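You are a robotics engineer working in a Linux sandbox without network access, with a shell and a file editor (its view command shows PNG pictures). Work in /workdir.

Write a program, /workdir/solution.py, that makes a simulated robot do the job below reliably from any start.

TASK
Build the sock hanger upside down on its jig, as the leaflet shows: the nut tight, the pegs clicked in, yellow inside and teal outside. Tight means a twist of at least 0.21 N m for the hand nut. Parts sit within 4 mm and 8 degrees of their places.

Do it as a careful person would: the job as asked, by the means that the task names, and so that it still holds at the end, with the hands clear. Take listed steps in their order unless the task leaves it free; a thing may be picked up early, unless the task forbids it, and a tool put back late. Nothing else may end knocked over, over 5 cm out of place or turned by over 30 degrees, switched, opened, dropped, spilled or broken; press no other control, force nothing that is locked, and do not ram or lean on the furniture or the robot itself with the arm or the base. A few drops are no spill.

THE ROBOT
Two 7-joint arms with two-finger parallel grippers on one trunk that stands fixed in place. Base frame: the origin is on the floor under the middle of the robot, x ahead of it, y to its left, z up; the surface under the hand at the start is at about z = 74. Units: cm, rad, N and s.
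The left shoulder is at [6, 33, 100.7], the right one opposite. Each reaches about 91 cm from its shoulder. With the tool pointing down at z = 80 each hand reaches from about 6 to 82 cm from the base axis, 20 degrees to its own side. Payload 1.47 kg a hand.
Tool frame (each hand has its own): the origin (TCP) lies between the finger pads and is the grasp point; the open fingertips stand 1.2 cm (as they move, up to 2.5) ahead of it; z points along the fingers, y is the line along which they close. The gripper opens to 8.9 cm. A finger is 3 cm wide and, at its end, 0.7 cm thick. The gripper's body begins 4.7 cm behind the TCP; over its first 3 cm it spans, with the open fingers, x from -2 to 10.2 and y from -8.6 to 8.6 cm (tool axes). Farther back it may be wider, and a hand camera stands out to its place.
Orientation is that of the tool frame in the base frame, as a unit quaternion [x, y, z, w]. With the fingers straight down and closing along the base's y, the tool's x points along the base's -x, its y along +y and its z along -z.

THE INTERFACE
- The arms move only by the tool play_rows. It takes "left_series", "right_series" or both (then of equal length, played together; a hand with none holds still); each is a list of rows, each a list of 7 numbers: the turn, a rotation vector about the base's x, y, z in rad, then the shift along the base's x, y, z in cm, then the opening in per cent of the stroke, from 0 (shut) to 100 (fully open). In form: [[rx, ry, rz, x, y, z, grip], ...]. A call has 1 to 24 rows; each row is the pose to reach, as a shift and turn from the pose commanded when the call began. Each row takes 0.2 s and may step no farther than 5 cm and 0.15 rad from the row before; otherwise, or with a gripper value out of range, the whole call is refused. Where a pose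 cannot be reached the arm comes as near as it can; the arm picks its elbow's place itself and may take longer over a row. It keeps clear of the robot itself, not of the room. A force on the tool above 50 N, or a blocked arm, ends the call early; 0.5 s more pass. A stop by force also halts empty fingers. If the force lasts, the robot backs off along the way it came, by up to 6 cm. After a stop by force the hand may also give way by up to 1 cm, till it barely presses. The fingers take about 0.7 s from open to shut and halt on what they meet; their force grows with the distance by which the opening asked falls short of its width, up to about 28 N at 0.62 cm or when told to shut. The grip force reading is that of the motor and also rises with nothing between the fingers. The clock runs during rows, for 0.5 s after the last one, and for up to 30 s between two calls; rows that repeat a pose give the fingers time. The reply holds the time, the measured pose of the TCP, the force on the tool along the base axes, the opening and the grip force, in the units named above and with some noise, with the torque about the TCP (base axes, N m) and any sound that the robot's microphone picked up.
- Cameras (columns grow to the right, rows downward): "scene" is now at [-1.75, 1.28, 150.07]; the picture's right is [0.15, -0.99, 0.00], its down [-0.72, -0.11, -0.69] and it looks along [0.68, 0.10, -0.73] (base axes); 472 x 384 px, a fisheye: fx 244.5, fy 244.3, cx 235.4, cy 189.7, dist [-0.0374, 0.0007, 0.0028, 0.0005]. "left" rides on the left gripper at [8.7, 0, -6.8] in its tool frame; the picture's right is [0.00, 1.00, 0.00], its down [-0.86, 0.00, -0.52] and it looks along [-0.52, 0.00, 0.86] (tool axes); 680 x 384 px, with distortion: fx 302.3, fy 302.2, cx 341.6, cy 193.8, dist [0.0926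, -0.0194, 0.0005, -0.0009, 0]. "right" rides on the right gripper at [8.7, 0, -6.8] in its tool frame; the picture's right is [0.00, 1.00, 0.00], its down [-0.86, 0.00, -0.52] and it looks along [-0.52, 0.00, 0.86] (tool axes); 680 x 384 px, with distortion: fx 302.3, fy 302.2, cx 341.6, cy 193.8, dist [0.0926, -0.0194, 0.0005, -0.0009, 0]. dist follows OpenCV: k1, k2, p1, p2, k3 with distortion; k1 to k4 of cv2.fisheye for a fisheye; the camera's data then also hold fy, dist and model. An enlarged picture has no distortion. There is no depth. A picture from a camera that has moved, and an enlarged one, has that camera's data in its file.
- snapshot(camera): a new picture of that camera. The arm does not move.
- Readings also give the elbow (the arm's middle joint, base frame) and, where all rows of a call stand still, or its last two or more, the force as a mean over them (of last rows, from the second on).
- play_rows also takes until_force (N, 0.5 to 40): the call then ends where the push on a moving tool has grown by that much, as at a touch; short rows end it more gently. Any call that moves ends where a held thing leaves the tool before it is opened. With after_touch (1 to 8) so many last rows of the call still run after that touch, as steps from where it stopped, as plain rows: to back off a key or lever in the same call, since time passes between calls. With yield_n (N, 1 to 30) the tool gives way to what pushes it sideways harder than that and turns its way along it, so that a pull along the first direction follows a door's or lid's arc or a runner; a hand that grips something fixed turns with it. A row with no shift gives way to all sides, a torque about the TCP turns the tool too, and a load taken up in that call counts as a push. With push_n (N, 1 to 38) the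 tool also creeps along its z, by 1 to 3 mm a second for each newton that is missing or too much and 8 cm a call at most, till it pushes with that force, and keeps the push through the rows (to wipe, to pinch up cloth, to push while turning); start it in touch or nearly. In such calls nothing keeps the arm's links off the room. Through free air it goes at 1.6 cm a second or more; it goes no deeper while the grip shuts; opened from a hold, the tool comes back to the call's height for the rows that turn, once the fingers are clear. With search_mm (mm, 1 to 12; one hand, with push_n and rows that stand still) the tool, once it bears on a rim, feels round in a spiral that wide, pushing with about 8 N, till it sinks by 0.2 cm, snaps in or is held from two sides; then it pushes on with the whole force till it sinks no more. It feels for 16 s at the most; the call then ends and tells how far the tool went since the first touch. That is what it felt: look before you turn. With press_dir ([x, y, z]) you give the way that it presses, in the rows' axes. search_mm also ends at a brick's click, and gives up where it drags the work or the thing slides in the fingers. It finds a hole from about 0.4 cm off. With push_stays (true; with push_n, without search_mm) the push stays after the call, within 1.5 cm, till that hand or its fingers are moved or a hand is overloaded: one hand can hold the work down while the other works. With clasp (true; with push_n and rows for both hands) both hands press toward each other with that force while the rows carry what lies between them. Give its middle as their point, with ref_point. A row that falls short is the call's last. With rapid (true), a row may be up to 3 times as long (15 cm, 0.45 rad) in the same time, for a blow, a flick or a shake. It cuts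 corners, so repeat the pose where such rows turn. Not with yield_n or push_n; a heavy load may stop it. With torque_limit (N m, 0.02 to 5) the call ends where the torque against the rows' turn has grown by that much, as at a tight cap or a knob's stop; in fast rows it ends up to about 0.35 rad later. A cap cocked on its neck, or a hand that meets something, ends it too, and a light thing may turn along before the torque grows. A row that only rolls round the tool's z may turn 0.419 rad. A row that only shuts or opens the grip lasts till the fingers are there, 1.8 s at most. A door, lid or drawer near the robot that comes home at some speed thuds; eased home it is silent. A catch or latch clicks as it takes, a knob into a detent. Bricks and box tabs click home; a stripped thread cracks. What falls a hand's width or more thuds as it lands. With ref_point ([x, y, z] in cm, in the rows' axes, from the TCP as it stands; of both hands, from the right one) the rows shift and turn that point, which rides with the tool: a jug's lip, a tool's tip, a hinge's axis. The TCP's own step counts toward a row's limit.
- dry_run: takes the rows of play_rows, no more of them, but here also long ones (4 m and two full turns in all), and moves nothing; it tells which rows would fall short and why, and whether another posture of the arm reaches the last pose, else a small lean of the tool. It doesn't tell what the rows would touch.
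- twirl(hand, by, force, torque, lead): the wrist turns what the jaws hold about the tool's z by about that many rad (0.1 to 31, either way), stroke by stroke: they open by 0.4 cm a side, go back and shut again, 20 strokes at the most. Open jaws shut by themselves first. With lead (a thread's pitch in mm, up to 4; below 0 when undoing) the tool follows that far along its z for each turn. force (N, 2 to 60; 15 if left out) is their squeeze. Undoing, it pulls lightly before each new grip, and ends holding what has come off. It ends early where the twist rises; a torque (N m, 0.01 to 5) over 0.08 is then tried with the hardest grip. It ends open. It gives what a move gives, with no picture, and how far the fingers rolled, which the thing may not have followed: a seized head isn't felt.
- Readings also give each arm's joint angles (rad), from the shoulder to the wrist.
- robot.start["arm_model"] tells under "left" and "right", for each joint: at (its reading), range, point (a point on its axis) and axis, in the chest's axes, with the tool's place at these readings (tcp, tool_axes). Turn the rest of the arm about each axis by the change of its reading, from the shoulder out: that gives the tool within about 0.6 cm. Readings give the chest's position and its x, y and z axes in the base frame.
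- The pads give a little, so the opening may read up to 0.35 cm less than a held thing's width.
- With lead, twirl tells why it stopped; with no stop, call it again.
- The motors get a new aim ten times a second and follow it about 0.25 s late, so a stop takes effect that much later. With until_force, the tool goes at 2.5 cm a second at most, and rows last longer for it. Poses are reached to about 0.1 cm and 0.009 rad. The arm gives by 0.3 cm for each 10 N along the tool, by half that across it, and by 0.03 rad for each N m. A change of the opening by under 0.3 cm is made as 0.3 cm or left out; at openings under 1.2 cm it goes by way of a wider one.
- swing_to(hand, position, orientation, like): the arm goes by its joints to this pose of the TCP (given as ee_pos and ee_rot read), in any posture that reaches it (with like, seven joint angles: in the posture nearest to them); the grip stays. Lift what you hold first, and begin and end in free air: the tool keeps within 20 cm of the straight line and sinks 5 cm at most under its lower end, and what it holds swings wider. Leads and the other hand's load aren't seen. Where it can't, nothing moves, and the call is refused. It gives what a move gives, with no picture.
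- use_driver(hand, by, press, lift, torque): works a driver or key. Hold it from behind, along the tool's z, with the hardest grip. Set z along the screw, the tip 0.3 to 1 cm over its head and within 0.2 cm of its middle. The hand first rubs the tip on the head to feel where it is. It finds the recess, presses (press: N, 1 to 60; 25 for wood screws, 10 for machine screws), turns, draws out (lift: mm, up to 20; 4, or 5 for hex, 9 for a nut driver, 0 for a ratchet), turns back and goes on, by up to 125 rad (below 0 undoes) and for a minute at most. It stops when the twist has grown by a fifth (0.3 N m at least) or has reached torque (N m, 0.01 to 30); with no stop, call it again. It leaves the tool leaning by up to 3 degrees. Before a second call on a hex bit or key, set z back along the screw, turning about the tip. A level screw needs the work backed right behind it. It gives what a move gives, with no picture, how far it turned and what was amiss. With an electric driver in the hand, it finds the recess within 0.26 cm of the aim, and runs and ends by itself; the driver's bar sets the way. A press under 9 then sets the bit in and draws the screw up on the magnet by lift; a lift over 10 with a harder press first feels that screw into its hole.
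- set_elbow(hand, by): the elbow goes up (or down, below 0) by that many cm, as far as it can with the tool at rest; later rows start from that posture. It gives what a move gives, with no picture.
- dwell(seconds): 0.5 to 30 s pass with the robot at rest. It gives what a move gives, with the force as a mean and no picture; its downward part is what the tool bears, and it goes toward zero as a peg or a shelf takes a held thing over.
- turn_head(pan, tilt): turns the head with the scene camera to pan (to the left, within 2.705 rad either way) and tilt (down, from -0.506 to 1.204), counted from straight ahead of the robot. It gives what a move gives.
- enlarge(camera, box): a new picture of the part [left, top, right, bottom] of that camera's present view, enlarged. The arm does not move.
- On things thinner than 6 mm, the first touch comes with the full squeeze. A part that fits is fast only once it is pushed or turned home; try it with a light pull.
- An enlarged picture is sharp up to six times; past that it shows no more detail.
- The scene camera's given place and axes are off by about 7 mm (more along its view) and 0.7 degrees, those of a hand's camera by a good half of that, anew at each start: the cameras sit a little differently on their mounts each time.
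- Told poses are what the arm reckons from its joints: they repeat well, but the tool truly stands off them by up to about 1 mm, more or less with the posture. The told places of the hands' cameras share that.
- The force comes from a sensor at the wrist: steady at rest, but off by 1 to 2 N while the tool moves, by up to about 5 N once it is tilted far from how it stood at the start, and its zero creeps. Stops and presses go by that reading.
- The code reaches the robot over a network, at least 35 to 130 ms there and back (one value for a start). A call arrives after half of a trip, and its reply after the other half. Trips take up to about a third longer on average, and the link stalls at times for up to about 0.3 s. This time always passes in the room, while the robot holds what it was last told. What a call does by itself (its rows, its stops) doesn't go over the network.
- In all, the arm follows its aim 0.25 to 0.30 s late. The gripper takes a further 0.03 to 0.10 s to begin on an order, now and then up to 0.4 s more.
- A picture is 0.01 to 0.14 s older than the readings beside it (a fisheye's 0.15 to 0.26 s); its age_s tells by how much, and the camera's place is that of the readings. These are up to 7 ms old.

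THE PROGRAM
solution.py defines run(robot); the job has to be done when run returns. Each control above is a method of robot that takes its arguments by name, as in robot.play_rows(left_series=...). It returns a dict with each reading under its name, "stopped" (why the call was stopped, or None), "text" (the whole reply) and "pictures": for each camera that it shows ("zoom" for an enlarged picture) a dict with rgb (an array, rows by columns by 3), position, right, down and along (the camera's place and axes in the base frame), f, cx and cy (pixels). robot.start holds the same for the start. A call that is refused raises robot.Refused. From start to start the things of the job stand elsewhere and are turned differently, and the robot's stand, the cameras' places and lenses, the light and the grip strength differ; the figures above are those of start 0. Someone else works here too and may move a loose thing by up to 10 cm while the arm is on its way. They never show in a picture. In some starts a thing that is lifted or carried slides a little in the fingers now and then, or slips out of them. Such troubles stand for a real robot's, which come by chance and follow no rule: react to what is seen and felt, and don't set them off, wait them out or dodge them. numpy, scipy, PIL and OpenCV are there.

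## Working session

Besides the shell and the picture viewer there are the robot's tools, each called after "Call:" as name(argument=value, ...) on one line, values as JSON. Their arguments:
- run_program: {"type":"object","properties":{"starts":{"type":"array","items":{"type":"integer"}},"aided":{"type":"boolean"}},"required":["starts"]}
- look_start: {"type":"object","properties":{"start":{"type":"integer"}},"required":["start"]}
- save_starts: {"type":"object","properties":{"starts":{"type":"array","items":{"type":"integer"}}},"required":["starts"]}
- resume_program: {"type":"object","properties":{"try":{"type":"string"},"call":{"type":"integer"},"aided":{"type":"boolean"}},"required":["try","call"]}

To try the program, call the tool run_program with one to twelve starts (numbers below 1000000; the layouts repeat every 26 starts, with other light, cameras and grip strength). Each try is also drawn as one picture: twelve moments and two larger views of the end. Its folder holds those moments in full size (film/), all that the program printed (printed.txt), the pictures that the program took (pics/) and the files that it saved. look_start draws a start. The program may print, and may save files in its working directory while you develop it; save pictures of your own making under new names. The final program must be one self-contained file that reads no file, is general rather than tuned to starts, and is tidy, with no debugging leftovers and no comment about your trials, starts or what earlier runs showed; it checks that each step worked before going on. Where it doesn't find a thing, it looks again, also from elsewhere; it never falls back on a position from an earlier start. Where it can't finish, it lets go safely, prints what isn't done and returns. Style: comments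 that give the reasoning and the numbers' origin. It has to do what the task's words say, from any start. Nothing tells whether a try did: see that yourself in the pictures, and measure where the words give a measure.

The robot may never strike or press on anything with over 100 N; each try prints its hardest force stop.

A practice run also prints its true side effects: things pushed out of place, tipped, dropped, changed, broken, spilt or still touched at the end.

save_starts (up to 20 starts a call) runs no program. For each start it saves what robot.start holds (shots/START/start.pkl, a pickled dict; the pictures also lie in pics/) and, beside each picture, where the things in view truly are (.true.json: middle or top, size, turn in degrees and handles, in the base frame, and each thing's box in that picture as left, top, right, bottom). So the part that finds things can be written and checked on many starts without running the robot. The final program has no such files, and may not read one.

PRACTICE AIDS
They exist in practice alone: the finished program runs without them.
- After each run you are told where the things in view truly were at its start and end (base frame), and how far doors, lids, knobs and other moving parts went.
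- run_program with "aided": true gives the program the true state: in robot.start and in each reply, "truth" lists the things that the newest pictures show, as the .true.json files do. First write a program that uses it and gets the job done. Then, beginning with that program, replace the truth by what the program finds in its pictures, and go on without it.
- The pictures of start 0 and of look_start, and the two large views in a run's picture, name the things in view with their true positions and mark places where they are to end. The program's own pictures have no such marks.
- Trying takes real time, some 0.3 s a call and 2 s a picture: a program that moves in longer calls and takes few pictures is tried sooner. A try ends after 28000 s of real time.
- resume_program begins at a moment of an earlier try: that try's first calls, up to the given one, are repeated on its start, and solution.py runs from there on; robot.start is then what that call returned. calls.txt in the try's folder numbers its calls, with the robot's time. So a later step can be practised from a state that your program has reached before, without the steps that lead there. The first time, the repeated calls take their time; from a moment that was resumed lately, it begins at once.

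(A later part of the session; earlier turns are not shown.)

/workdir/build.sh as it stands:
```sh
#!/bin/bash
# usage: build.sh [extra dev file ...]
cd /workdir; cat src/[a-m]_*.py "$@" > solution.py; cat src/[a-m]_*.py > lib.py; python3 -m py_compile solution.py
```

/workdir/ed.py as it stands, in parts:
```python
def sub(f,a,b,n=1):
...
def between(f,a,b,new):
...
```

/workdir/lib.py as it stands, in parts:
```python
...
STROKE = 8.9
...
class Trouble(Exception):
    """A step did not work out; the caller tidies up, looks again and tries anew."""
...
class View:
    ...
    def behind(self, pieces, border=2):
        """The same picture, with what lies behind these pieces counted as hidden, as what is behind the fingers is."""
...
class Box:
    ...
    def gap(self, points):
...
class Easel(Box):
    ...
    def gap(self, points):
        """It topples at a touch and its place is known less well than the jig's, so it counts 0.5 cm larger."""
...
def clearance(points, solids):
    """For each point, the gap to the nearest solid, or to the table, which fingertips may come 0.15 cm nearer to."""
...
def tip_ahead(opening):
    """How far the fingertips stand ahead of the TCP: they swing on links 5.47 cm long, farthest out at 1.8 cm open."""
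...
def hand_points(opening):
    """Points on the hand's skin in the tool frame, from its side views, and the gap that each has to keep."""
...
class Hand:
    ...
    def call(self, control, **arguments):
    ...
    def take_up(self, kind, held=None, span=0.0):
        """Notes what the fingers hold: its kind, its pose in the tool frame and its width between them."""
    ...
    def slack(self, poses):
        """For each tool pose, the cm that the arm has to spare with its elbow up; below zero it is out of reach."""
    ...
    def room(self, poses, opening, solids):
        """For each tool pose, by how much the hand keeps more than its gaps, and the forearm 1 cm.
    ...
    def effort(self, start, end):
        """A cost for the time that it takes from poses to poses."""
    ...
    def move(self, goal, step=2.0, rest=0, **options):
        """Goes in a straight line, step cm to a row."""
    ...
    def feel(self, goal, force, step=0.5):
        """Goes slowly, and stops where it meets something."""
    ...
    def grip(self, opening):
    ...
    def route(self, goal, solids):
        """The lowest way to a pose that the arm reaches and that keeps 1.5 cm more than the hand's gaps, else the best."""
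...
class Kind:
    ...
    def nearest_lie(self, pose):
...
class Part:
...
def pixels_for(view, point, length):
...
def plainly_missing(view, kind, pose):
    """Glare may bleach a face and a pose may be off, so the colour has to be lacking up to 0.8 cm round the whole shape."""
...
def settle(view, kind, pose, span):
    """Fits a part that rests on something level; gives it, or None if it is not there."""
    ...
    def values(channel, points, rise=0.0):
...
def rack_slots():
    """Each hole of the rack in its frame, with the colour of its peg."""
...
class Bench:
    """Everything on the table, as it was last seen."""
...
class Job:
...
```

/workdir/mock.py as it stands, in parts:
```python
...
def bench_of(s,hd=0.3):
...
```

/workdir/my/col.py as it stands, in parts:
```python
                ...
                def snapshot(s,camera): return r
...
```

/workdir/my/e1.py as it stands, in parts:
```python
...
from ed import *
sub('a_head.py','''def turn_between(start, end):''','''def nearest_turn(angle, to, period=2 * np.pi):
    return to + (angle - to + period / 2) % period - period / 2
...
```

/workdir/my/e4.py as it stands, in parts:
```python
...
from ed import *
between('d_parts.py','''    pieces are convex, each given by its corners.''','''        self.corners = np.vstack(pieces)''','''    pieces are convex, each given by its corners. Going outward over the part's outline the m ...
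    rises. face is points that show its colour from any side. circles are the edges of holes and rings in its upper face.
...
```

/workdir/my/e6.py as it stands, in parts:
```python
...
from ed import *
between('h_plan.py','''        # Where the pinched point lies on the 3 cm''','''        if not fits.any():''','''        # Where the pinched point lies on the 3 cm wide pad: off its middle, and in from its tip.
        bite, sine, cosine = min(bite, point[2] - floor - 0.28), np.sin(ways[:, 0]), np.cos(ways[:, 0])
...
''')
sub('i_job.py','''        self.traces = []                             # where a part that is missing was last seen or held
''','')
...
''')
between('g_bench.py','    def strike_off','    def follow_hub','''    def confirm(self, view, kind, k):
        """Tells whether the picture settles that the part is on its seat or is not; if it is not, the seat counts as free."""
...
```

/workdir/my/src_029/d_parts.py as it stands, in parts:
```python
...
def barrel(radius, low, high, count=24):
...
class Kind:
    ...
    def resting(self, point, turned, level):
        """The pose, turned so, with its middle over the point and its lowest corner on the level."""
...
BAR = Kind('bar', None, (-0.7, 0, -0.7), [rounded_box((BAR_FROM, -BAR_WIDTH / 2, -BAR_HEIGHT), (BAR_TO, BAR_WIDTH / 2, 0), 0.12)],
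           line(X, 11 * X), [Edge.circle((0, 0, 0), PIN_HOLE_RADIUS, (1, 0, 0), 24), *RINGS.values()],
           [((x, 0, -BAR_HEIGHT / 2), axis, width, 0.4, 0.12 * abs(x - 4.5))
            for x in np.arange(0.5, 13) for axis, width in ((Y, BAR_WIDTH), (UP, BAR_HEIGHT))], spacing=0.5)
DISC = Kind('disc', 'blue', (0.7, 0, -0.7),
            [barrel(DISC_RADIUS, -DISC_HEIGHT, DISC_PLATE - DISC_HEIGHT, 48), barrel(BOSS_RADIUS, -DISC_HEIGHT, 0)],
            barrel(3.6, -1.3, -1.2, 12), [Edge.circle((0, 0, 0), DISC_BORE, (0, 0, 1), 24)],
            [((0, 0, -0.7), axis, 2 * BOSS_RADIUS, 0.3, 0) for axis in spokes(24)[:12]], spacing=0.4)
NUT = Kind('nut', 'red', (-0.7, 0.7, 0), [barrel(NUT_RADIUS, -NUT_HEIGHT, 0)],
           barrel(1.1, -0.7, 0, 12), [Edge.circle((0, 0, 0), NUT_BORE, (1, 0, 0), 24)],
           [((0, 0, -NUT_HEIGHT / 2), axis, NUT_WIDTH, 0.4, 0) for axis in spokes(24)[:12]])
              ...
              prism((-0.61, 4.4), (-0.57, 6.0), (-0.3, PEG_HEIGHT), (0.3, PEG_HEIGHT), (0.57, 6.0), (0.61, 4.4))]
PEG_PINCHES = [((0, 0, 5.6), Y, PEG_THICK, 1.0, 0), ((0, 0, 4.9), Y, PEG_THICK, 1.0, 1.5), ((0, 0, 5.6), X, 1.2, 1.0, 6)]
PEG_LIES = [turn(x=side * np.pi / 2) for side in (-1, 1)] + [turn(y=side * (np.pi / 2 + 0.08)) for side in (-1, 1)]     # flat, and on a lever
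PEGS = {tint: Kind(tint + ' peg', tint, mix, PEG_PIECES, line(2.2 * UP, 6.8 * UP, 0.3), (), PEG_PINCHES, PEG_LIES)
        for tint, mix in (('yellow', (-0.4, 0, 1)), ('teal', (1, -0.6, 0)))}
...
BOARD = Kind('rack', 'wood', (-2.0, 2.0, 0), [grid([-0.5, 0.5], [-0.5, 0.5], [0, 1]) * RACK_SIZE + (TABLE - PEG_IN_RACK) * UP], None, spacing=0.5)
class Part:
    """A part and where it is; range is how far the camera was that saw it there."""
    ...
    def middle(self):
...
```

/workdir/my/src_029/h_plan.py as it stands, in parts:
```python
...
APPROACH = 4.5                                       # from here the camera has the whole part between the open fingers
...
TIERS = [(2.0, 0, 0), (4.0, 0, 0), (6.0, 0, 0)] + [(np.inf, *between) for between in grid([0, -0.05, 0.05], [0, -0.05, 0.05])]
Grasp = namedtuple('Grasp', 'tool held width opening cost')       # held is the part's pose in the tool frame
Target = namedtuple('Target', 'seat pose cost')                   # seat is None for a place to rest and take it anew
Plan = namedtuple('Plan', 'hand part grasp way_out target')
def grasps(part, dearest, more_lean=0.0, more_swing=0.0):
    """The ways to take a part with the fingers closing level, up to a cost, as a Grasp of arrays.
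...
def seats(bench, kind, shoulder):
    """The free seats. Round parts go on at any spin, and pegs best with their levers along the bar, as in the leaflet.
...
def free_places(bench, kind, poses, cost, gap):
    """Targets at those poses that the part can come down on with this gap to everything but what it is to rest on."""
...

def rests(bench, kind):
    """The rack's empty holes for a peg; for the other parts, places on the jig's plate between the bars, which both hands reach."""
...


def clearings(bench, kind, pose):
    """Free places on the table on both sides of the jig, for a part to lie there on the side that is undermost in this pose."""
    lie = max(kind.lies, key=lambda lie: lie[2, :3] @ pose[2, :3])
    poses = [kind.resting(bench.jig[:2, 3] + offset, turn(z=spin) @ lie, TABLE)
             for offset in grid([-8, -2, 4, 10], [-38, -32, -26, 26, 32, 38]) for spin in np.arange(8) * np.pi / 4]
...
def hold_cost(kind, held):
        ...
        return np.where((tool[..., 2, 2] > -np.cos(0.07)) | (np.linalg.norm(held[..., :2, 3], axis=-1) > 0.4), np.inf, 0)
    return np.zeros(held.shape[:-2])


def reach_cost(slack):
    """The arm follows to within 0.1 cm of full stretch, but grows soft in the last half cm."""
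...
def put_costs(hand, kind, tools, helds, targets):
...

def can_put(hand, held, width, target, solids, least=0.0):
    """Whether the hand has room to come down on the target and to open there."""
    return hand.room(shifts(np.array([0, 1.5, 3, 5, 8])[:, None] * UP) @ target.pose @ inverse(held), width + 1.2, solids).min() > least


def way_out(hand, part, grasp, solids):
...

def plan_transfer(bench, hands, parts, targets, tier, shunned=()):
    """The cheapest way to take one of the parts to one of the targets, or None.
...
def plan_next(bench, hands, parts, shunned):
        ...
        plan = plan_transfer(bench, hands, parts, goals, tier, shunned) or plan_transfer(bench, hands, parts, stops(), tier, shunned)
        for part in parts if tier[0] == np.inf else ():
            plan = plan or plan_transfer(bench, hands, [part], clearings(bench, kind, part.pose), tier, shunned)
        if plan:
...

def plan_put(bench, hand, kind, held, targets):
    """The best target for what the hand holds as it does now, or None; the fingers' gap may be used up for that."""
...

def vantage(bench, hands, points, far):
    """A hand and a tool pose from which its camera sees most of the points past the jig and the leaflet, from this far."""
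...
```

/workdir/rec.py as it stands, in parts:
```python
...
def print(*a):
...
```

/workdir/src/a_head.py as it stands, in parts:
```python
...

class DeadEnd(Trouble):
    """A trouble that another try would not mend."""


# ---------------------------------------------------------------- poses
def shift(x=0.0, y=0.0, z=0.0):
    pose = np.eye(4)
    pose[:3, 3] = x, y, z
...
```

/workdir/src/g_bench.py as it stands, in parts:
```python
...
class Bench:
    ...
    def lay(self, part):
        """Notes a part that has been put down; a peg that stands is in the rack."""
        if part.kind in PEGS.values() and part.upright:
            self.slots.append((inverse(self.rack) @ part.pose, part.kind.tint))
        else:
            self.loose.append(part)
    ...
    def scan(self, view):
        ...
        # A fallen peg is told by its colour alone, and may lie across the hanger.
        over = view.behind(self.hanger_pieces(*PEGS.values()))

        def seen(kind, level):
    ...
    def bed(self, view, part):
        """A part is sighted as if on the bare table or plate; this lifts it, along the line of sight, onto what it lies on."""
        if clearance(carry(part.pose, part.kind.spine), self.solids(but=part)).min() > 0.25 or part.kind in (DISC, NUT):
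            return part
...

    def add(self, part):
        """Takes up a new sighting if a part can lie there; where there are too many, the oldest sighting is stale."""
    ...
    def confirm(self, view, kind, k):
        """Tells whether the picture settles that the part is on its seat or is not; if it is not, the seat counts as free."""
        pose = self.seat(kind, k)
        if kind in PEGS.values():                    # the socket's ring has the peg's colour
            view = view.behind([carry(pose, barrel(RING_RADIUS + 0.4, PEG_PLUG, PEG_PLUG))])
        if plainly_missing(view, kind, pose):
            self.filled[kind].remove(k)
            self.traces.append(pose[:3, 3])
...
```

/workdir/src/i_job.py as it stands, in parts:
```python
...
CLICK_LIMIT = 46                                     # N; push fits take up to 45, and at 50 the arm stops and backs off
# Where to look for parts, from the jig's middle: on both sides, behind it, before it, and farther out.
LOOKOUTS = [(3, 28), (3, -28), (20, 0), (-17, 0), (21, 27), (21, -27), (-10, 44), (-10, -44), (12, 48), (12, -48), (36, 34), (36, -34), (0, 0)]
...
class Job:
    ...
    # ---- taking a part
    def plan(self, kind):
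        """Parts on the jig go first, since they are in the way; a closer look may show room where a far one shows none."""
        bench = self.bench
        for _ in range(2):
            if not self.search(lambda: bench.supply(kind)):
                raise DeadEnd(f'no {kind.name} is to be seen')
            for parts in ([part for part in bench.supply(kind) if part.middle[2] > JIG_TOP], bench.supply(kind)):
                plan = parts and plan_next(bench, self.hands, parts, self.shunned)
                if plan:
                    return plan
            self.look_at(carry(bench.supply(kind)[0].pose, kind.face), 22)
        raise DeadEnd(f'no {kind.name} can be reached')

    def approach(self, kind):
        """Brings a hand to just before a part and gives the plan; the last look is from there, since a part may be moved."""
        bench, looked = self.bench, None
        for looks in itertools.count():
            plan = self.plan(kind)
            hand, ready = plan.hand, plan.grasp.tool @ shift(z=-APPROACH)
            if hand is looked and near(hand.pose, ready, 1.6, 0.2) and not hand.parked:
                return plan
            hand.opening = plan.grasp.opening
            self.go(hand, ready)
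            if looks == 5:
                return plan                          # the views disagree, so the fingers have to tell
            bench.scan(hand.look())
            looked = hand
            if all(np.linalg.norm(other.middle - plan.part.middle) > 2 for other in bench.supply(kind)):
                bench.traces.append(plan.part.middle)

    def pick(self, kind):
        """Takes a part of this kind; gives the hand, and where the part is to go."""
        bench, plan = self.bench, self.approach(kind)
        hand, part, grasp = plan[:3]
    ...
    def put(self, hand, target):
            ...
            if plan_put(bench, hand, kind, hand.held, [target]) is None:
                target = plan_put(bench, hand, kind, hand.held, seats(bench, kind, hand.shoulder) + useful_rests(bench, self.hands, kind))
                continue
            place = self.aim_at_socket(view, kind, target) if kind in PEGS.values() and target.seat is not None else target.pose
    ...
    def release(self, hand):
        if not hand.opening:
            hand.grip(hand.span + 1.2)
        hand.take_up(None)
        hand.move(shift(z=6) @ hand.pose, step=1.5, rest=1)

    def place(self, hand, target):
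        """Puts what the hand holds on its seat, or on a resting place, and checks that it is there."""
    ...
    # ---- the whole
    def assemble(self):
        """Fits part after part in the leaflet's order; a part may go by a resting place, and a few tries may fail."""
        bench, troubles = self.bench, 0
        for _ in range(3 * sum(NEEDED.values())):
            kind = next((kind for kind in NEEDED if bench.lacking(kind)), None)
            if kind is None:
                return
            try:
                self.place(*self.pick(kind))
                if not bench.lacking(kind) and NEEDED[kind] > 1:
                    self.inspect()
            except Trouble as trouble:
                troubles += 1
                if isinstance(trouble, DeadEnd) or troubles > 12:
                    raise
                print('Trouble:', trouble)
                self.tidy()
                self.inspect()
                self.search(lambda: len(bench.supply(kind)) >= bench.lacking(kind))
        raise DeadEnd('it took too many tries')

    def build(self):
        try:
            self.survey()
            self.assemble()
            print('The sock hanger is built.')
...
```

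```bash
cd /workdir; python3 - <<'E'
from ed import *
between('g_bench.py','''        pose = self.seat(kind, k)
        if kind in PEGS''','''            self.filled[kind].remove(k)''','''        pose = self.seat(kind, k)
        ring = [carry(pose, barrel(RING_RADIUS + 0.4, PEG_PLUG, PEG_PLUG))] if kind in PEGS.values() else []      # it has the peg's colour
        if plainly_missing(view.behind(ring), kind, pose):
''')
sub('g_bench.py','''        over = view.behind(self.hanger_pieces(*PEGS.values()))
''','''        over = view.behind(self.hanger_pieces(*PEGS.values()), pixels_for(view, self.jig[:3, 3], 0.5))
''')
between('g_bench.py','''        if clearance(carry(part.pose, part.kind.spine), self.solids(but=part)).min() > 0.25''','''    def add(''','''        middle, spine, solids = part.middle, carry(part.pose, part.kind.spine), self.solids(but=part)
        if part.kind in (DISC, NUT) or clearance(spine, solids).min() > 0.1 or clearance(spine, self.legs()).min() < 0.1:
            return part
        rise, tilt = grid(np.arange(0, 3.5, 0.15), sorted(np.linspace(-0.45, 0.45, 13), key=abs)).T
        poses = (shifts(middle + rise[:, None] * (view.eye - middle) / (view.eye - middle)[2])
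                 @ turns(tilt[:, None] * unit(np.cross(UP, spine[-1] - spine[0]))) @ shift(*-middle) @ part.pose)
        clear = clearance(carry(poses, part.kind.spine), solids).min(-1) > 0.45
        return clear.any() and settle(view, part.kind, poses[clear.argmax()], 0.7) or part

''')
sub('g_bench.py','''        """Notes a part that has been put down; a peg that stands is in the rack."""
        if part.kind in PEGS.values() and part.upright:
            self.slots.append((inverse(self.rack) @ part.pose, part.kind.tint))
''','''        """Notes a part that has been put down; a peg that stands is in the rack, and a bar falls from an edge onto a side."""
        if part.kind in PEGS.values() and part.upright:
            self.slots.append((inverse(self.rack) @ part.pose, part.kind.tint))
        elif part.kind is BAR:
            level = carry(part.pose, BAR.corners)[:, 2].min()
            self.loose.append(Part(BAR, BAR.resting(part.middle, turn(z=heading(part.pose)) @ BAR.nearest_lie(part.pose), level)))
''')
sub('d_parts.py','''PEG_PINCHES = [((0, 0, 5.6), Y, PEG_THICK, 1.0, 0), ((0, 0, 4.9), Y, PEG_THICK, 1.0, 1.5), ((0, 0, 5.6), X, 1.2, 1.0, 6)]
''','''PEG_PINCHES = [((0, 0, 5.6), Y, PEG_THICK, 1.0, 0), ((0, 0, 4.9), Y, PEG_THICK, 1.0, 1.5), ((0, 0, 5.6), X, 1.2, 1.0, 6),
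               ((0, 0, 3.0), Y, PEG_THICK, 1.0, 7), ((0, 0, 1.8), X, 1.84, 1.0, 8)]         # by the levers only to fetch a fallen one
''')
sub('h_plan.py','''    return np.zeros(held.shape[:-2])
''','''    if kind is DISC:
        return np.zeros(held.shape[:-2])
    return np.where(carry(tool, [(0, 0, tip_ahead(PEG_THICK))])[..., 0, 2] < 2.8, np.inf, 0)       # a peg is pushed home by its jaws
''')
between('h_plan.py','def rests(bench, kind):','def clearings','''def between_bars(bench, kind, radius, turned):
    """Poses on the jig's plate in each gap between the bars' seats where nothing lies, turned so from the outward direction."""
    gaps = [bench.jig @ turn(z=heading(bench.hub) + (k + 0.5) * np.pi / 3) @ shift(radius) for k in range(6)]
    return [kind.resting(gap[:3, 3], turn(z=heading(gap)) @ pose, JIG_TOP) for gap in gaps
            if all(np.linalg.norm(part.middle - gap[:3, 3]) > 5 for part in bench.loose) for pose in turned]


def rests(bench, kind):
    """The rack's empty holes for a peg; for the other parts, places on the jig's plate, which both hands reach."""
    if kind in PEGS.values():
        holes = [hole for hole, _ in rack_slots() if all(distance(hole, taken) > 1 for taken, _ in bench.slots)]
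        return free_places(bench, kind, [bench.rack @ hole @ turn(z=spin) for hole in holes for spin in np.arange(12) * np.pi / 6], 6.0, 1.0)
    spins = [turn(z=spin) for spin in np.arange(0, 2 * np.pi, np.pi if kind is BAR else np.pi / 3)]
    return [Target(None, pose, 6.0) for pose in between_bars(bench, kind, 12.3 if kind is BAR else 11.3, spins)]


def tipping_places(bench, bar):
    """For a bar that has rolled: set down on an edge, 1.07 rad back toward upright, it falls the rest of a quarter turn.

    It would fall back from less than 0.86 rad. Its held end and the lower finger have to be beyond the plate's rim.
    """
    roll = np.arctan2(bar.pose[2, 1], bar.pose[2, 2])
    rolls = [angle - 1.07 * np.sign(angle) for angle in (roll, roll - 2 * np.pi * np.sign(roll)) if abs(angle) < np.pi + 0.5]
    return [Target(None, pose, 6.0) for pose in between_bars(bench, BAR, 13.2, [turn(z=end) @ turn(x=roll) for end in (0, np.pi) for roll in rolls])]


''')
sub('h_plan.py','''    lie = max(kind.lies, key=lambda lie: lie[2, :3] @ pose[2, :3])
''','''    lie = kind.nearest_lie(pose)
''')
sub('h_plan.py','''def can_put(hand, held, width, target, solids, least=0.0):
    """Whether the hand has room to come down on the target and to open there."""
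    return hand.room(shifts(np.array([0, 1.5, 3, 5, 8])[:, None] * UP) @ target.pose @ inverse(held), width + 1.2, solids).min() > least
''','''def tips_over(tool):
    """Whether one finger is under the part, as when a bar is set on its edge."""
    return abs(tool[2, 1]) > 0.7


def release_opening(tool, width):
    return width + (2.4 if tips_over(tool) else 1.2)


def can_put(hand, held, width, target, solids, least=0.0):
    """Whether the hand has room to come down on the target and to open there."""
    tool = target.pose @ inverse(held)
    return hand.room(shifts(np.array([0, 1.5, 3, 5, 8])[:, None] * UP) @ tool, release_opening(tool, width), solids).min() > least
''')
sub('h_plan.py','''        for part in parts if tier[0] == np.inf else ():
''','''        for part in [part for part in parts if kind is BAR and not part.upright]:
            plan = plan or plan_transfer(bench, hands, [part], tipping_places(bench, part), tier, shunned)
        for part in parts if tier[0] == np.inf else ():
''')
sub('h_plan.py','''def plan_put(''','''def plan_drag(bench, hands, part):
    """For a lying part that no grasp gets at: a hand, its pose with the shut fingertips on the part, and the way to draw it.

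    A leaning tool bears with the lower edge of its fingertips. The best way ends with most free space over and round the part.
    """
    solids, spine, skin = bench.solids(but=part), carry(part.pose, part.kind.spine), carry(part.pose, part.kind.skin)
    ways = np.vstack([far * spokes(12) for far in (2.5, 5, 8)])
    paths = np.linspace(0 * ways, ways, 9, axis=1)
    gaps = clearance(skin + 0.4 * UP + paths[:, :, None], solids).min(-1)
    space = np.minimum(clearance(spine + ways[:, None, None] + np.arange(2, 12, 2)[:, None, None] * UP, solids), 4).mean((1, 2))
    stays = np.linalg.norm((part.middle + ways - bench.jig[:3, 3])[:, :2], axis=1) < (JIG_RADIUS - 1.5 if part.middle[2] > JIG_TOP else 45)
    costs = np.where((gaps.min(1) > np.minimum(gaps[:, 0] - 0.1, 0.2)) & stays, 0.04 * np.linalg.norm(ways, axis=1) - space, np.inf)
    lean, spin = grid([0, 0.25, -0.25, 0.5, -0.5, 0.75, -0.75, 1.0, -1.0], np.arange(12) * np.pi / 6).T
    tips = turns(spin[:, None] * UP) @ FINGERS_DOWN @ turns(lean[:, None] * Y) @ shifts(np.outer(1.4 * np.sign(lean), X) - tip_ahead(0) * UP)
    points = sorted(spine[1:-1:2] + (skin[:, 2].max() - part.middle[2]) * UP, key=lambda point: np.linalg.norm(point - part.middle))
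    tools = np.array([shift(*point) @ tip for tip in tips for point in points])
    for hand in sorted(hands, key=lambda hand: np.linalg.norm(hand.shoulder - part.middle)):
        free = [tool for tool in tools[np.minimum(hand.slack(tools), hand.slack(tools @ shift(z=-APPROACH))) > 1]
                if hand.room(tool @ shifts(np.linspace(-APPROACH, 0, 3)[:, None] * UP), 0, solids).min() > 0]
        for k in np.argsort(costs)[:min(np.isfinite(costs).sum(), 12)]:
            for tool in free:
                path = shifts(np.vstack([paths[k], ways[k] + 3 * UP])) @ tool
                if hand.slack(path).min() > 0.5 and hand.room(path, 0, solids).min() > 0:
                    return hand, tool, ways[k]
    return None


def plan_put(''')

between('i_job.py','    def plan(self, kind):','    def approach(','''    def plan(self, kind):
        """Parts on the jig go first, since they are in the way. Where no grasp fits, a closer look may show room, or a drag make it."""
        bench = self.bench
        for attempt in range(6):
            if not self.search(lambda: bench.supply(kind)):
                raise Stuck(f'no {kind.name} is to be seen')
            parts = [part for part in bench.supply(kind) if part.middle[2] > JIG_TOP and attempt < 4] or bench.supply(kind)
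            plan = plan_next(bench, self.hands, parts, self.shunned)
            if plan:
                return plan
            part = parts[attempt // 2 % len(parts)]
            way = self.drag(part) if attempt and part in bench.loose else 0
            self.look_at(carry(part.pose, kind.face) + way, 22)
        raise Stuck(f'no {kind.name} can be reached')

    def drag(self, part):
        """Draws a part into the open with the shut fingertips, whose pads grip better than the table; gives the way."""
        plan = plan_drag(self.bench, self.hands, part)
        if plan is None:
            return 0
        hand, tool, way = plan
        print('drag', part.kind.name, hand.side, part.middle.round(1), way.round(1), 'lean %.2f' % np.arccos(-tool[2, 2].clip(-1, 1)))  # DEBUG
        hand.opening = 0
        self.go(hand, tool @ shift(z=-APPROACH))
        hand.move(tool @ shift(z=-1.5), step=1.0)
        hand.feel(tool, 2, step=0.4) or hand.feel(shift(z=-0.7) @ tool, 2, step=0.25)
        hand.move(shift(*way) @ hand.pose, step=0.5, push_n=2.5, press_dir=[0, 0, -1])
        hand.move(shift(z=3) @ hand.pose)
        self.bench.take(part)
        self.bench.traces.append(part.middle + way)
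        return way

''')
sub('i_job.py','''        if not hand.opening:
            hand.grip(hand.span + 1.2)
        hand.take_up(None)
''','''        if not hand.opening:
            hand.grip(release_opening(hand.pose, hand.span))
        hand.take_up(None)
        if tips_over(hand.pose):
            hand.move(hand.pose @ shift(z=-3), step=1.0)
''')
sub('a_head.py','''class DeadEnd(Trouble):
    """A trouble that another try would not mend."""
''','''class DeadEnd(Trouble):
    """A trouble that another try would not mend."""


class Stuck(DeadEnd):
    """No part of the kind that is due can be seen or reached."""
''')
between('i_job.py','    def assemble(self):','    def build(self):','''    def assemble(self):
        """Fits part after part in the leaflet's order; a part may go by a resting place, and a few tries may fail."""
        bench, order, troubles = self.bench, list(NEEDED), 0
        for _ in range(TRIES):
            kind = next((kind for kind in order if bench.lacking(kind)), None)
            if kind is None:
                return
            try:
                self.place(*self.pick(kind))
                if not bench.lacking(kind) and NEEDED[kind] > 1:
                    self.inspect()
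            except Trouble as trouble:
                troubles += 1
                if isinstance(trouble, Stuck) and kind is PEGS['yellow'] is not order[-1]:
                    order[-2:] = order[:-3:-1]       # the teal pegs in the rack may be what hides it or is in the way
                elif isinstance(trouble, DeadEnd) or troubles > TROUBLES:
                    raise
                print('Trouble:', trouble)
                self.tidy()
                self.inspect()
                if not isinstance(trouble, Stuck):
                    self.search(lambda: len(bench.supply(kind)) >= bench.lacking(kind))
        raise DeadEnd('it took too many tries')

''')
sub('i_job.py','''# Where to look for parts''','''TRIES, TROUBLES = 60, 12                             # parts taken and troubles met before the job is given up
# Where to look for parts''')
E
./build.sh rec.py; cat > my/mock2.py <<'E'
import sys; sys.path.insert(0,'/workdir')
from mock import *
rng=np.random.default_rng(int(sys.argv[2]) if len(sys.argv)>2 else 0)
what=sys.argv[1]
def desc(P):
    g=P.grasp; return P.hand.side[0].upper()+'l%.2f'%np.arccos(min(1,-g.tool[2,2]))+'c%.0f'%g.cost+('>seat' if P.target.seat is not None else '>z%.0f'%P.target.pose[2,3])
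fails=0; N=int(sys.argv[3]) if len(sys.argv)>3 else 26
for n in range(N):
    s=n%26; hands,B=bench_of(s,rng.uniform(0,1)); t0=time.time()
    if what=='bar':
        kind=BAR; m=rng.integers(0,6); B.filled[BAR]=set(rng.permutation(6)[:m].tolist()); bars=B.supply(BAR); src=bars[m].middle
        for p in bars[:m+1]: B.take(p)
        lie=BAR.lies[rng.integers(0,4)]
    else:
        B.loose=[]; B.filled[BAR]=set(range(6)); B.filled[DISC]={0}; B.filled[NUT]={0}; m=rng.integers(0,12)
        kind=PEGS['yellow' if m<6 else 'teal']; B.filled[PEGS['yellow']]=set(rng.permutation(6)[:min(m,6)].tolist()); B.filled[PEGS['teal']]=set(rng.permutation(6)[:max(m-6,0)].tolist())
        ps=sorted(B.racked(),key=lambda p:(p.kind.tint=='teal',rng.random())); src=ps[m].middle
        for p in ps[:m+1]: B.take(p)
        lie=kind.lies[rng.integers(0,4)]
    while True:
        pt=src+(B.jig[:3,3]-src)*rng.uniform(0,0.85)+rng.normal(0,3,3); r=np.linalg.norm((pt-B.jig[:3,3])[:2])
        lev=JIG_TOP if r<14.5 else TABLE
        if lev==TABLE and clearance(np.r_[pt[:2],75][None],[Box(B.rack,BOARD.low,BOARD.high)])[0]<-1: lev=TABLE+1.5
        part=Part(kind,kind.resting(pt,turn(z=rng.uniform(0,7))@lie,lev))
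        if clearance(carry(part.pose,kind.skin)+0.2*UP,B.solids()).min()>0: break
    B.loose.append(part); o=[]; ok=False
    for step in range(8):
        P=plan_next(B,hands,[part],())
        if P is None:
            D=plan_drag(B,hands,part) if part in B.loose else None
            if D is None: o.append('NODRAG'); break
            o.append('drag%s%.0fl%.1f'%(D[0].side[0],np.linalg.norm(D[2]),np.arccos(min(1,-D[1][2,2])))); part.pose=shift(*D[2])@part.pose; continue
        o.append(desc(P)); B.take(P.part)
        if P.target.seat is not None: ok=True; break
        B.lay(Part(kind,P.target.pose)); part=B.racked()[-1] if kind is not BAR and P.target.pose[2,2]>.9 else B.loose[-1]
    fails+=not ok
    print(s,'m',m,'r %.0f lev %.0f'%(r,lev),'lie',[i for i,l in enumerate(kind.lies) if l is lie][0],' '.join(o),'' if ok else 'FAIL','%.0fs'%(time.time()-t0),flush=True)
print('fails',fails)
E
(timeout 550 python3 my/mock2.py bar 1 > my/e1.txt & timeout 550 python3 my/mock2.py peg 1 > my/e2.txt; wait); cat my/e1.txt my/e2.txt
```

```text
0 m 4 r 13 lev 82 lie 3 Rl0.00c1>z83 Rl0.00c0>seat  1s
1 m 2 r 23 lev 74 lie 1 Ll0.00c1>z83 Ll0.00c0>seat  1s
2 m 0 r 12 lev 82 lie 1 Ll0.00c0>z83 Ll0.15c0>seat  0s
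3 m 3 r 10 lev 82 lie 3 Ll0.00c0>z83 Rl0.00c0>seat  1s
4 m 0 r 10 lev 82 lie 3 Rl0.00c0>z83 Rl0.00c0>seat  0s
5 m 1 r 13 lev 82 lie 0 Rl0.60c1>seat  0s
6 m 5 r 18 lev 74 lie 0 Ll0.30c1>seat  0s
7 m 2 r 15 lev 74 lie 2 dragl2l0.8 dragl8l0.8 Ll0.45c1>z74 Ll0.15c0>z82 Rl0.15c0>z83 Rl0.30c0>seat  193s
8 m 0 r 24 lev 74 lie 3 Ll0.00c0>z83 Rl0.45c1>seat  0s
9 m 3 r 26 lev 74 lie 0 Ll0.00c0>seat  0s
10 m 0 r 17 lev 74 lie 2 Ll1.05c2>z74 Ll0.00c0>z82 Ll0.00c0>z83 Rl0.00c0>seat  18s
11 m 4 r 23 lev 74 lie 2 Ll0.15c1>z82 Rl0.00c0>z83 Ll0.00c0>seat  1s
12 m 2 r 14 lev 82 lie 0 Rl0.00c0>seat  0s
13 m 2 r 19 lev 74 lie 3 Ll0.45c1>z83 Ll0.45c1>seat  1s
14 m 0 r 34 lev 74 lie 2 Ll0.00c0>z82 Rl0.00c0>z83 Rl0.15c0>seat  1s
15 m 4 r 19 lev 74 lie 1 Ll0.30c1>z83 Ll0.00c0>seat  0s
16 m 2 r 23 lev 74 lie 3 Ll0.00c1>z83 Ll0.00c0>seat  1s
17 m 0 r 25 lev 74 lie 2 Ll0.00c0>z82 Ll0.00c0>z83 Rl0.00c0>seat  1s
18 m 0 r 13 lev 82 lie 3 Ll0.00c0>z83 Rl0.60c1>seat  0s
19 m 0 r 12 lev 82 lie 3 Ll0.15c1>z83 Ll0.30c0>seat  1s
20 m 1 r 23 lev 74 lie 0 Ll0.00c0>seat  0s
21 m 2 r 28 lev 74 lie 1 Ll0.00c1>z83 Ll0.00c0>seat  0s
22 m 4 r 13 lev 82 lie 0 Ll0.00c0>seat  0s
23 m 2 r 13 lev 82 lie 0 Rl0.30c0>seat  0s
24 m 2 r 13 lev 82 lie 3 Ll0.00c0>z83 Ll0.15c0>seat  1s
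25 m 2 r 17 lev 74 lie 3 Ll0.00c1>z83 Ll0.00c0>seat  0s
fails 0
0 m 9 r 12 lev 82 lie 0 Rl0.45c7>z75 Rl0.45c7>seat  10s
1 m 9 r 9 lev 82 lie 3 Rl0.60c1>seat  0s
2 m 7 r 7 lev 82 lie 1 dragl2l0.0 Rl0.00c9>z75 Rl0.00c6>z75 Rl0.00c6>z75 Rl0.00c6>z75 Rl0.00c6>z75 Rl0.00c6>z75 Rl0.00c6>z75 FAIL 82s
3 m 1 r 11 lev 82 lie 3 Rl0.60c1>seat  0s
4 m 6 r 14 lev 82 lie 3 Rl0.00c0>z75 Rl0.60c1>seat  13s
5 m 2 r 11 lev 82 lie 2 Rl1.05c2>seat  0s
6 m 9 r 11 lev 82 lie 1 Rl1.05c10>z75 Rl0.00c0>seat  4s
7 m 1 r 11 lev 82 lie 2 Ll0.60c2>seat  0s
8 m 4 r 20 lev 74 lie 1 dragr2l0.0 Rl0.15c15>z75 Rl0.75c7>seat  54s
9 m 2 r 11 lev 82 lie 3 dragl2l0.0 Ll0.60c1>seat  130s
10 m 1 r 15 lev 74 lie 0 NODRAG FAIL 115s
11 m 11 r 15 lev 74 lie 2 Rl0.90c12>z75 Rl0.00c0>seat  6s
12 m 11 r 17 lev 74 lie 1 Rl0.15c8>z75 Ll1.05c13>seat  16s
13 m 3 r 14 lev 82 lie 2 Ll0.60c1>seat  0s
14 m 8 r 10 lev 82 lie 2 Rl0.00c0>z75 Rl0.00c0>z75 Rl0.00c0>z75 Rl0.00c0>z75 Rl0.00c0>z75 Rl0.00c0>z75 Rl0.00c0>z75 Rl0.00c0>z75 FAIL 27s
15 m 4 r 12 lev 82 lie 0 dragr2l0.0 Rl0.75c7>seat  78s
```

```bash
cd /workdir; python3 - <<'E'
from ed import *
between('h_plan.py','def plan_transfer(','def plan_drag(','''def open_grasps(part, tier, solids):
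    """The grasps of a tier, less those that a few of the hand's points already rule out."""
    grasp = grasps(part, *tier)
    if grasp is None:
        return None
    openings, free = grasp.opening.round(1), np.zeros(len(grasp.cost), bool)
    for opening in np.unique(openings):
        free[openings == opening] = clearance(carry(grasp.tool[openings == opening], hand_points(opening)[0][::7]), solids).min(-1) > 0.2
    return Grasp(*(field[free] for field in grasp)) if free.any() else None


def plan_transfer(bench, hands, parts, targets, tier, shunned=(), useful=lambda target: True):
    """The cheapest way to take one of the parts to one of the useful targets, or None.

    Reach is weighed for all ways at once; room takes longer and is checked in the order of cost.
    Tool poses near the shunned ones have failed before.
    """
    ways, solids = [], {part: bench.solids(but=part) for part in parts}
    for part in parts if targets else ():
        grasp = open_grasps(part, tier, solids[part])
        for hand in hands if grasp else ():
            slack = np.min([hand.slack(tool) for tool in (grasp.tool, grasp.tool @ shift(z=-APPROACH), shift(z=8) @ grasp.tool)], 0)
            cost = grasp.cost + reach_cost(slack) + hand.effort(hand.pose, grasp.tool) + 0.6 * hand.parked
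            for pose in shunned:
                cost = cost + 2 * np.exp(-((grasp.tool - pose)[:, :3] ** 2 * [4, 4, 4, 0.1]).sum((1, 2)))
            reached = np.argsort(cost)[:min((cost < tier[0] + 3).sum(), 1500)]
            costs = cost[reached, None] + put_costs(hand, part.kind, grasp.tool[reached], grasp.held[reached], targets)
            ways += [(row.min(), hand, part, Grasp(*(field[k] for field in grasp)), row) for k, row in zip(reached, costs)]
    best = (np.inf, None)
    for least, hand, part, grasp, row in sorted(ways, key=lambda way: way[0]):
        if least >= best[0]:
            break
        out = way_out(hand, part, grasp, solids[part])
        if out and hidden_share((grasp.tool @ shift(z=-APPROACH) @ hand.mount)[:3, 3], carry(part.pose, part.kind.face), solids[part]) > 0.5:
            row = row + 3                            # the last look would not show the part
        for index in np.argsort(row) if out else ():
            if row[index] < best[0] and can_put(hand, grasp.held, grasp.width, targets[index], solids[part]) and useful(targets[index]):
                best = row[index], Plan(hand, part, grasp, out, targets[index])
    return best[1]


def leads_on(bench, hands, kind, tier, onward):
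    """A test of whether a part that is put on a target can be taken from there to one of the onward(part) targets."""
    verdicts = {}

    def useful(target):
        key, part = target.pose.tobytes(), Part(kind, target.pose)
        if key not in verdicts:
            verdicts[key] = target.seat is not None or plan_transfer(bench, hands, [part], onward(part), tier)
        return verdicts[key]

    return useful


def plan_next(bench, hands, parts, shunned):
    """For each tier of grasps the direct way comes before the one by a resting place; a clearing is the last resort."""
    kind = parts[0].kind
    goals, stops = seats(bench, kind, nearest_shoulder(hands, parts)), rests(bench, kind)
    rolled = [part for part in parts if kind is BAR and not part.upright]
    to_seat = leads_on(bench, hands, kind, TIERS[0], lambda part: goals)
    to_stop = leads_on(bench, hands, kind, (8.0, 0, 0), lambda part: tipping_places(bench, part) if kind is BAR and not part.upright else goals + stops)
    for tier in TIERS:
        plan = plan_transfer(bench, hands, parts, goals, tier, shunned) or plan_transfer(bench, hands, parts, stops, tier, shunned, to_seat)
        for part in rolled:
            plan = plan or plan_transfer(bench, hands, [part], tipping_places(bench, part), tier, shunned)
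        for part in parts if tier[0] == np.inf else ():
            plan = plan or plan_transfer(bench, hands, [part], clearings(bench, kind, part.pose), tier, shunned, to_stop)
        if plan:
            return plan
    return None


''')
sub('i_job.py','''                target = plan_put(bench, hand, kind, hand.held, seats(bench, kind, hand.shoulder) + useful_rests(bench, self.hands, kind))
''','''                goals = seats(bench, kind, hand.shoulder)
                target = plan_put(bench, hand, kind, hand.held, goals + rests(bench, kind), leads_on(bench, self.hands, kind, TIERS[0], lambda part: goals))
''')
between('h_plan.py','def plan_put(','def vantage(','''def plan_put(bench, hand, kind, held, targets, useful=lambda target: True):
    """The best target for what the hand holds as it does now, or None; the fingers' gap may be used up for that."""
    costs = put_costs(hand, kind, hand.pose[None], held[None], targets)[0] if targets else []
    reached, solids = [targets[k] for k in np.argsort(costs) if np.isfinite(costs[k])], bench.solids()
    return next((target for target in reached if can_put(hand, held, hand.span, target, solids, -0.22) and useful(target)), None)


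''')
E
./build.sh rec.py; sed -i "s/'>z%.0f'%P.target.pose\[2,3\]/'>z%.0f'%P.target.pose[2,3]+('u' if P.target.pose[2,2]>.9 else '')/" my/mock2.py;  (timeout 570 python3 my/mock2.py peg 2 > my/e1.txt & timeout 570 python3 my/mock2.py peg 1 > my/e2.txt; wait); cat my/e1.txt my/e2.txt
```

```text
0 m 1 r 11 lev 82 lie 2 dragr2l0.0 Ll0.60c2>seat  23s
1 m 1 r 11 lev 82 lie 3 Rl0.60c1>seat  0s
2 m 11 r 18 lev 74 lie 3 Rl0.75c1>seat  0s
3 m 0 r 10 lev 82 lie 0 Rl0.45c7>seat  1s
4 m 2 r 13 lev 82 lie 0 Ll0.90c7>seat  0s
5 m 9 r 17 lev 74 lie 1 Ll1.05c13>seat  0s
6 m 2 r 21 lev 74 lie 3 Ll0.60c5>z75 Ll0.60c1>seat  4s
7 m 5 r 10 lev 82 lie 0 dragr2l0.0 Rl0.75c10>seat  9s
8 m 0 r 18 lev 74 lie 3 Rl0.00c4>z75 Rl0.60c1>seat  3s
9 m 10 r 14 lev 82 lie 3 Ll0.90c6>z75 Ll0.75c1>seat  5s
10 m 1 r 11 lev 82 lie 3 Ll0.00c1>z75 Ll0.75c4>seat  10s
11 m 6 r 12 lev 82 lie 3 Rl0.45c1>z75 Rl0.60c1>seat  5s
12 m 0 r 13 lev 82 lie 3 Rl0.60c1>seat  0s
13 m 3 r 10 lev 82 lie 3 Rl0.15c0>z75 Rl0.60c1>seat  4s
14 m 6 r 12 lev 82 lie 0 Rl0.45c7>seat  0s
15 m 8 r 18 lev 74 lie 2 dragr2l0.3 Rl0.75c11>z75 Rl0.60c5>seat  13s
16 m 1 r 12 lev 82 lie 2 Ll0.60c1>seat  0s
17 m 0 r 10 lev 82 lie 1 Rl0.45c7>seat  1s
18 m 5 r 16 lev 74 lie 0 Rl0.45c13>z75 Rl0.45c7>z75u Rl0.45c1>seat  3s
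19 m 5 r 27 lev 74 lie 3 Rl1.05c2>seat  0s
20 m 1 r 14 lev 82 lie 0 Ll0.75c8>seat  0s
21 m 1 r 14 lev 82 lie 2 Rl0.00c0>z75 Rl0.60c6>seat  3s
22 m 5 r 12 lev 82 lie 2 Ll0.00c0>z75 Ll0.60c1>seat  4s
23 m 0 r 15 lev 74 lie 1 NODRAG FAIL 7s
24 m 7 r 23 lev 74 lie 1 Rl0.00c8>z75 Ll0.60c7>seat  1s
25 m 8 r 15 lev 74 lie 2 dragl8l1.0 Ll0.60c2>seat  24s
fails 1
0 m 9 r 12 lev 82 lie 0 Rl0.45c7>z75 Rl0.45c7>seat  3s
1 m 9 r 9 lev 82 lie 3 Rl0.60c1>seat  0s
2 m 7 r 7 lev 82 lie 1 dragl2l0.0 Rl0.00c9>z75 Rl0.45c7>seat  10s
3 m 1 r 11 lev 82 lie 3 Rl0.60c1>seat  0s
4 m 6 r 14 lev 82 lie 3 Rl0.00c0>z75 Rl0.60c1>seat  5s
5 m 2 r 11 lev 82 lie 2 Rl1.05c2>seat  0s
6 m 9 r 11 lev 82 lie 1 Rl1.05c10>z75u Rl0.00c0>seat  1s
7 m 1 r 11 lev 82 lie 2 Ll0.60c2>seat  0s
8 m 4 r 20 lev 74 lie 1 dragr2l0.0 Rl0.15c15>z75 Rl0.75c7>seat  13s
9 m 2 r 11 lev 82 lie 3 dragl2l0.0 Ll0.60c1>seat  57s
10 m 1 r 15 lev 74 lie 0 NODRAG FAIL 9s
11 m 11 r 15 lev 74 lie 2 Rl0.90c12>z75u Rl0.00c0>seat  2s
12 m 11 r 17 lev 74 lie 1 Rl0.15c8>z75 Ll0.60c7>seat  3s
13 m 3 r 14 lev 82 lie 2 Ll0.60c1>seat  0s
14 m 8 r 10 lev 82 lie 2 Rl0.00c0>z75 Rl0.75c6>seat  4s
15 m 4 r 12 lev 82 lie 0 dragr2l0.0 Rl0.75c7>seat  19s
16 m 5 r 18 lev 74 lie 1 dragr2l0.3 dragr8l0.0 Rl0.45c12>seat  21s
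17 m 6 r 14 lev 82 lie 1 Rl0.45c10>seat  1s
18 m 11 r 16 lev 74 lie 2 Rl1.05c6>z75 Rl0.60c6>seat  3s
19 m 6 r 17 lev 74 lie 0 Rl0.00c6>z75 Rl0.75c7>seat  2s
20 m 1 r 14 lev 82 lie 3 Rl0.90c3>seat  0s
21 m 4 r 12 lev 82 lie 2 Ll0.75c4>seat  0s
22 m 4 r 13 lev 82 lie 3 Rl0.00c0>z75 Rl0.60c1>seat  5s
23 m 1 r 18 lev 74 lie 2 Ll0.60c1>seat  0s
24 m 10 r 23 lev 74 lie 2 Rl0.90c8>z75u Ll0.00c0>seat  3s
25 m 0 r 14 lev 82 lie 3 Ll0.75c9>z75 Rl0.75c1>seat  6s
fails 1
```

```bash
cd /workdir; cat > my/x3.py <<'E'

# dev harness: lets parts fall in mid-carry
TRIES, TROUBLES = 200, 60
_travel, _pick0, _asm = Hand.travel, Job.pick, Job.assemble
_drop = dict(armed=False, done=set(), job=None, rng=None)
def _truth(job, hand, kind):
    r = job.robot.snapshot(camera='scene'); key = {'bar': 'arm'}.get(kind.name, kind.name.split()[0]); c = job.bench.jig[:3, 3]
    return [(np.subtract(t['centre'], [c[0], c[1], 0]).round(1).tolist(), t['yaw'], t.get('tilt', 0)) for t in r.get('truth', []) if key in t['name'] and (t.get('tilt', 0) > 3 or kind in (DISC, NUT))]
def _pk1(self, kind):
    hand, target = _pick0(self, kind)
    if _drop['rng'] is None: _drop['rng'] = np.random.default_rng(int(abs(self.robot.start['left_ee_pos'][0]) * 100 + self.bench.jig[0, 3] * 100))
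    key = kind.name, self.bench.lacking(kind)
    _drop['job'] = self; _drop['armed'] = DROP(kind) and key not in _drop['done']; _drop['done'].add(key)
    return hand, target
def _trav(self, goal, solids):
    if not (self.kind and _drop['armed']): return _travel(self, goal, solids)
    _drop['armed'] = False
    way = self.route(goal, solids) + [goal]; k = int(min(len(way) - 1, _drop['rng'].integers(2, 10)))
    rows = self.rows(way[:k + 2][:20])
    for r in rows[k - 1:]: r[6] = float(min(100, 100 * (self.span + 2.0) / STROKE))
    self.call('play_rows', **{self.side + '_series': rows}); self.grip(0)
    print('! drop', self.kind.name, self.bench.lacking(self.kind), 'call', len(self.robot.log) + self.robot.base, (self.pose[:3, 3] - [*_drop['job'].bench.jig[:2, 3], 0]).round(0), _truth(_drop['job'], self, self.kind))
    raise Trouble('left the tool')
def _assemble(self):
    for _ in range(4):
        try: return _asm(self)
        except Stuck as t:
            kind = next((k for k in PEGS.values() if k.name in str(t)), None)
            if kind is None: raise
            print('! given up:', t, _truth(self, None, kind)); NEEDED[kind] -= 1; self.bench.loose = [p for p in self.bench.loose if p.kind is not kind]
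Job.pick, Hand.travel, Job.assemble = _pk1, _trav, _assemble
E
cat > my/x3b.py <<'E'

DROP = lambda kind: kind not in PEGS.values()
_lack = Bench.lacking
Bench.lacking = lambda self, kind: 0 if kind in PEGS.values() else _lack(self, kind)
Job.screw_on = lambda self, hand: None
E
cat > my/x3p.py <<'E'

DROP = lambda kind: kind in PEGS.values()
E
./build.sh my/x3.py my/x3b.py rec.py
```

```text
(no output)
```

Call:
run_program(starts=[106,112], aided=true)

```text
start 106: the program ran to its end; ended at 52 s after 25 calls; force stops 0; side effects: none; picture: runs/030_start106/film.png
truly, at the start (base frame, cm): hanger arm middle [44.6, 34.1, 74.7], turned 81.0 degrees; hanger arm middle [58.9, 34.8, 74.7], turned 84.0 degrees; hanger arm middle [59.1, 20.9, 74.7], turned 176.0 degrees; hanger arm middle [46.4, 17.9, 74.7], turned -88.0 degrees; hanger arm middle [64.9, 34.2, 74.7], turned 98.0 degrees; hanger arm middle [75.5, 28.9, 74.7], turned 96.0 degrees; locking disc middle [79.8, -31.7, 74.8], turned 163.0 degrees; hand nut middle [69.0, -40.2, 74.7], turned -50.0 degrees; yellow swivel peg middle [55.1, -13.6, 78.3], turned -84.0 degrees; yellow swivel peg middle [55.6, -18.0, 78.3], turned -84.0 degrees; yellow swivel peg middle [56.1, -22.5, 78.3], turned -84.0 degrees; yellow swivel peg middle [59.3, -13.1, 78.3], turned -84.0 degrees; yellow swivel peg middle [59.8, -17.6, 78.3], turned -84.0 degrees; yellow swivel peg middle [60.2, -22.1, 78.3], turned -84.0 degrees; teal swivel peg middle [63.4, -12.7, 78.3], turned -84.0 degrees; teal swivel peg middle [63.9, -17.1, 78.3], turned -84.0 degrees
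truly, at the end (base frame, cm): hanger arm middle [44.6, 34.1, 74.7], turned 81.0 degrees; hanger arm middle [58.2, 33.4, 74.6], turned 108.0 degrees; hanger arm middle [59.1, 20.9, 74.7], turned 176.0 degrees; hanger arm middle [46.4, 17.9, 74.7], turned -88.0 degrees; hanger arm middle [64.9, 34.2, 74.7], turned 98.0 degrees; hanger arm middle [75.5, 28.9, 74.7], turned 96.0 degrees; locking disc middle [79.8, -31.7, 74.8], turned 163.0 degrees; hand nut middle [69.0, -40.2, 74.7], turned -50.0 degrees; yellow swivel peg middle [55.1, -13.6, 78.3], turned -84.0 degrees; yellow swivel peg middle [55.6, -18.0, 78.3], turned -84.0 degrees; yellow swivel peg middle [56.1, -22.5, 78.3], turned -84.0 degrees; yellow swivel peg middle [59.3, -13.1, 78.3], turned -84.0 degrees; yellow swivel peg middle [59.8, -17.6, 78.3], turned -84.0 degrees; yellow swivel peg middle [60.2, -22.1, 78.3], turned -84.0 degrees; teal swivel peg middle [63.4, -12.7, 78.3], turned -84.0 degrees; teal swivel peg middle [63.9, -17.1, 78.3], turned -84.0 degrees
Not finished: 'Hand' object has no attribute 'bench'. Still to be fitted: 6 x bar, 1 x disc, 1 x nut

start 112: the program ran to its end; ended at 55 s after 25 calls; force stops 0; side effects: none; picture: runs/030_start112/film.png
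truly, at the start (base frame, cm): hanger arm middle [61.2, 14.6, 74.7], turned -109.0 degrees; hanger arm middle [74.7, 18.2, 74.7], turned 101.0 degrees; hanger arm middle [45.6, 14.5, 74.7], turned -83.0 degrees; hanger arm middle [81.3, 22.9, 74.7], turned 79.0 degrees; hanger arm middle [53.3, 34.3, 74.7], turned 109.0 degrees; hanger arm middle [69.0, 18.7, 74.7], turned 88.0 degrees; locking disc middle [82.0, -42.4, 74.8], turned -1.0 degrees; hand nut middle [61.2, -23.1, 74.7], turned 97.0 degrees; yellow swivel peg middle [54.1, -29.8, 78.3], turned -117.0 degrees; yellow swivel peg middle [52.1, -33.8, 78.3], turned -117.0 degrees; yellow swivel peg middle [50.0, -37.8, 78.3], turned -117.0 degrees; yellow swivel peg middle [57.9, -31.7, 78.3], turned -117.0 degrees; yellow swivel peg middle [55.8, -35.7, 78.3], turned -117.0 degrees; yellow swivel peg middle [53.7, -39.7, 78.3], turned -117.0 degrees; teal swivel peg middle [61.6, -33.6, 78.3], turned -117.0 degrees; teal swivel peg middle [59.5, -37.6, 78.3], turned -117.0 degrees
truly, at the end (base frame, cm): hanger arm middle [54.0, 15.4, 74.6], turned 118.0 degrees; hanger arm middle [74.7, 18.2, 74.7], turned 101.0 degrees; hanger arm middle [45.6, 14.5, 74.7], turned -83.0 degrees; hanger arm middle [81.3, 22.9, 74.7], turned 79.0 degrees; hanger arm middle [53.3, 34.3, 74.7], turned 109.0 degrees; hanger arm middle [69.0, 18.7, 74.7], turned 88.0 degrees; locking disc middle [82.0, -42.4, 74.8], turned -1.0 degrees; hand nut middle [61.2, -23.1, 74.7], turned 97.0 degrees; yellow swivel peg middle [54.1, -29.8, 78.3], turned -117.0 degrees; yellow swivel peg middle [52.1, -33.8, 78.3], turned -117.0 degrees; yellow swivel peg middle [50.0, -37.8, 78.3], turned -117.0 degrees; yellow swivel peg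 middle [57.9, -31.7, 78.3], turned -117.0 degrees; yellow swivel peg middle [55.8, -35.7, 78.3], turned -117.0 degrees; teal swivel peg middle [61.6, -33.6, 78.3], turned -117.0 degrees
Not finished: 'Hand' object has no attribute 'bench'. Still to be fitted: 6 x bar, 1 x disc, 1 x nut
```

```bash
cd /workdir; sed -i "s/self.kind.name, self.bench.lacking(self.kind)/self.kind.name, _drop['job'].bench.lacking(self.kind)/" my/x3.py; ./build.sh my/x3.py my/x3b.py rec.py
```

```text
(no output)
```

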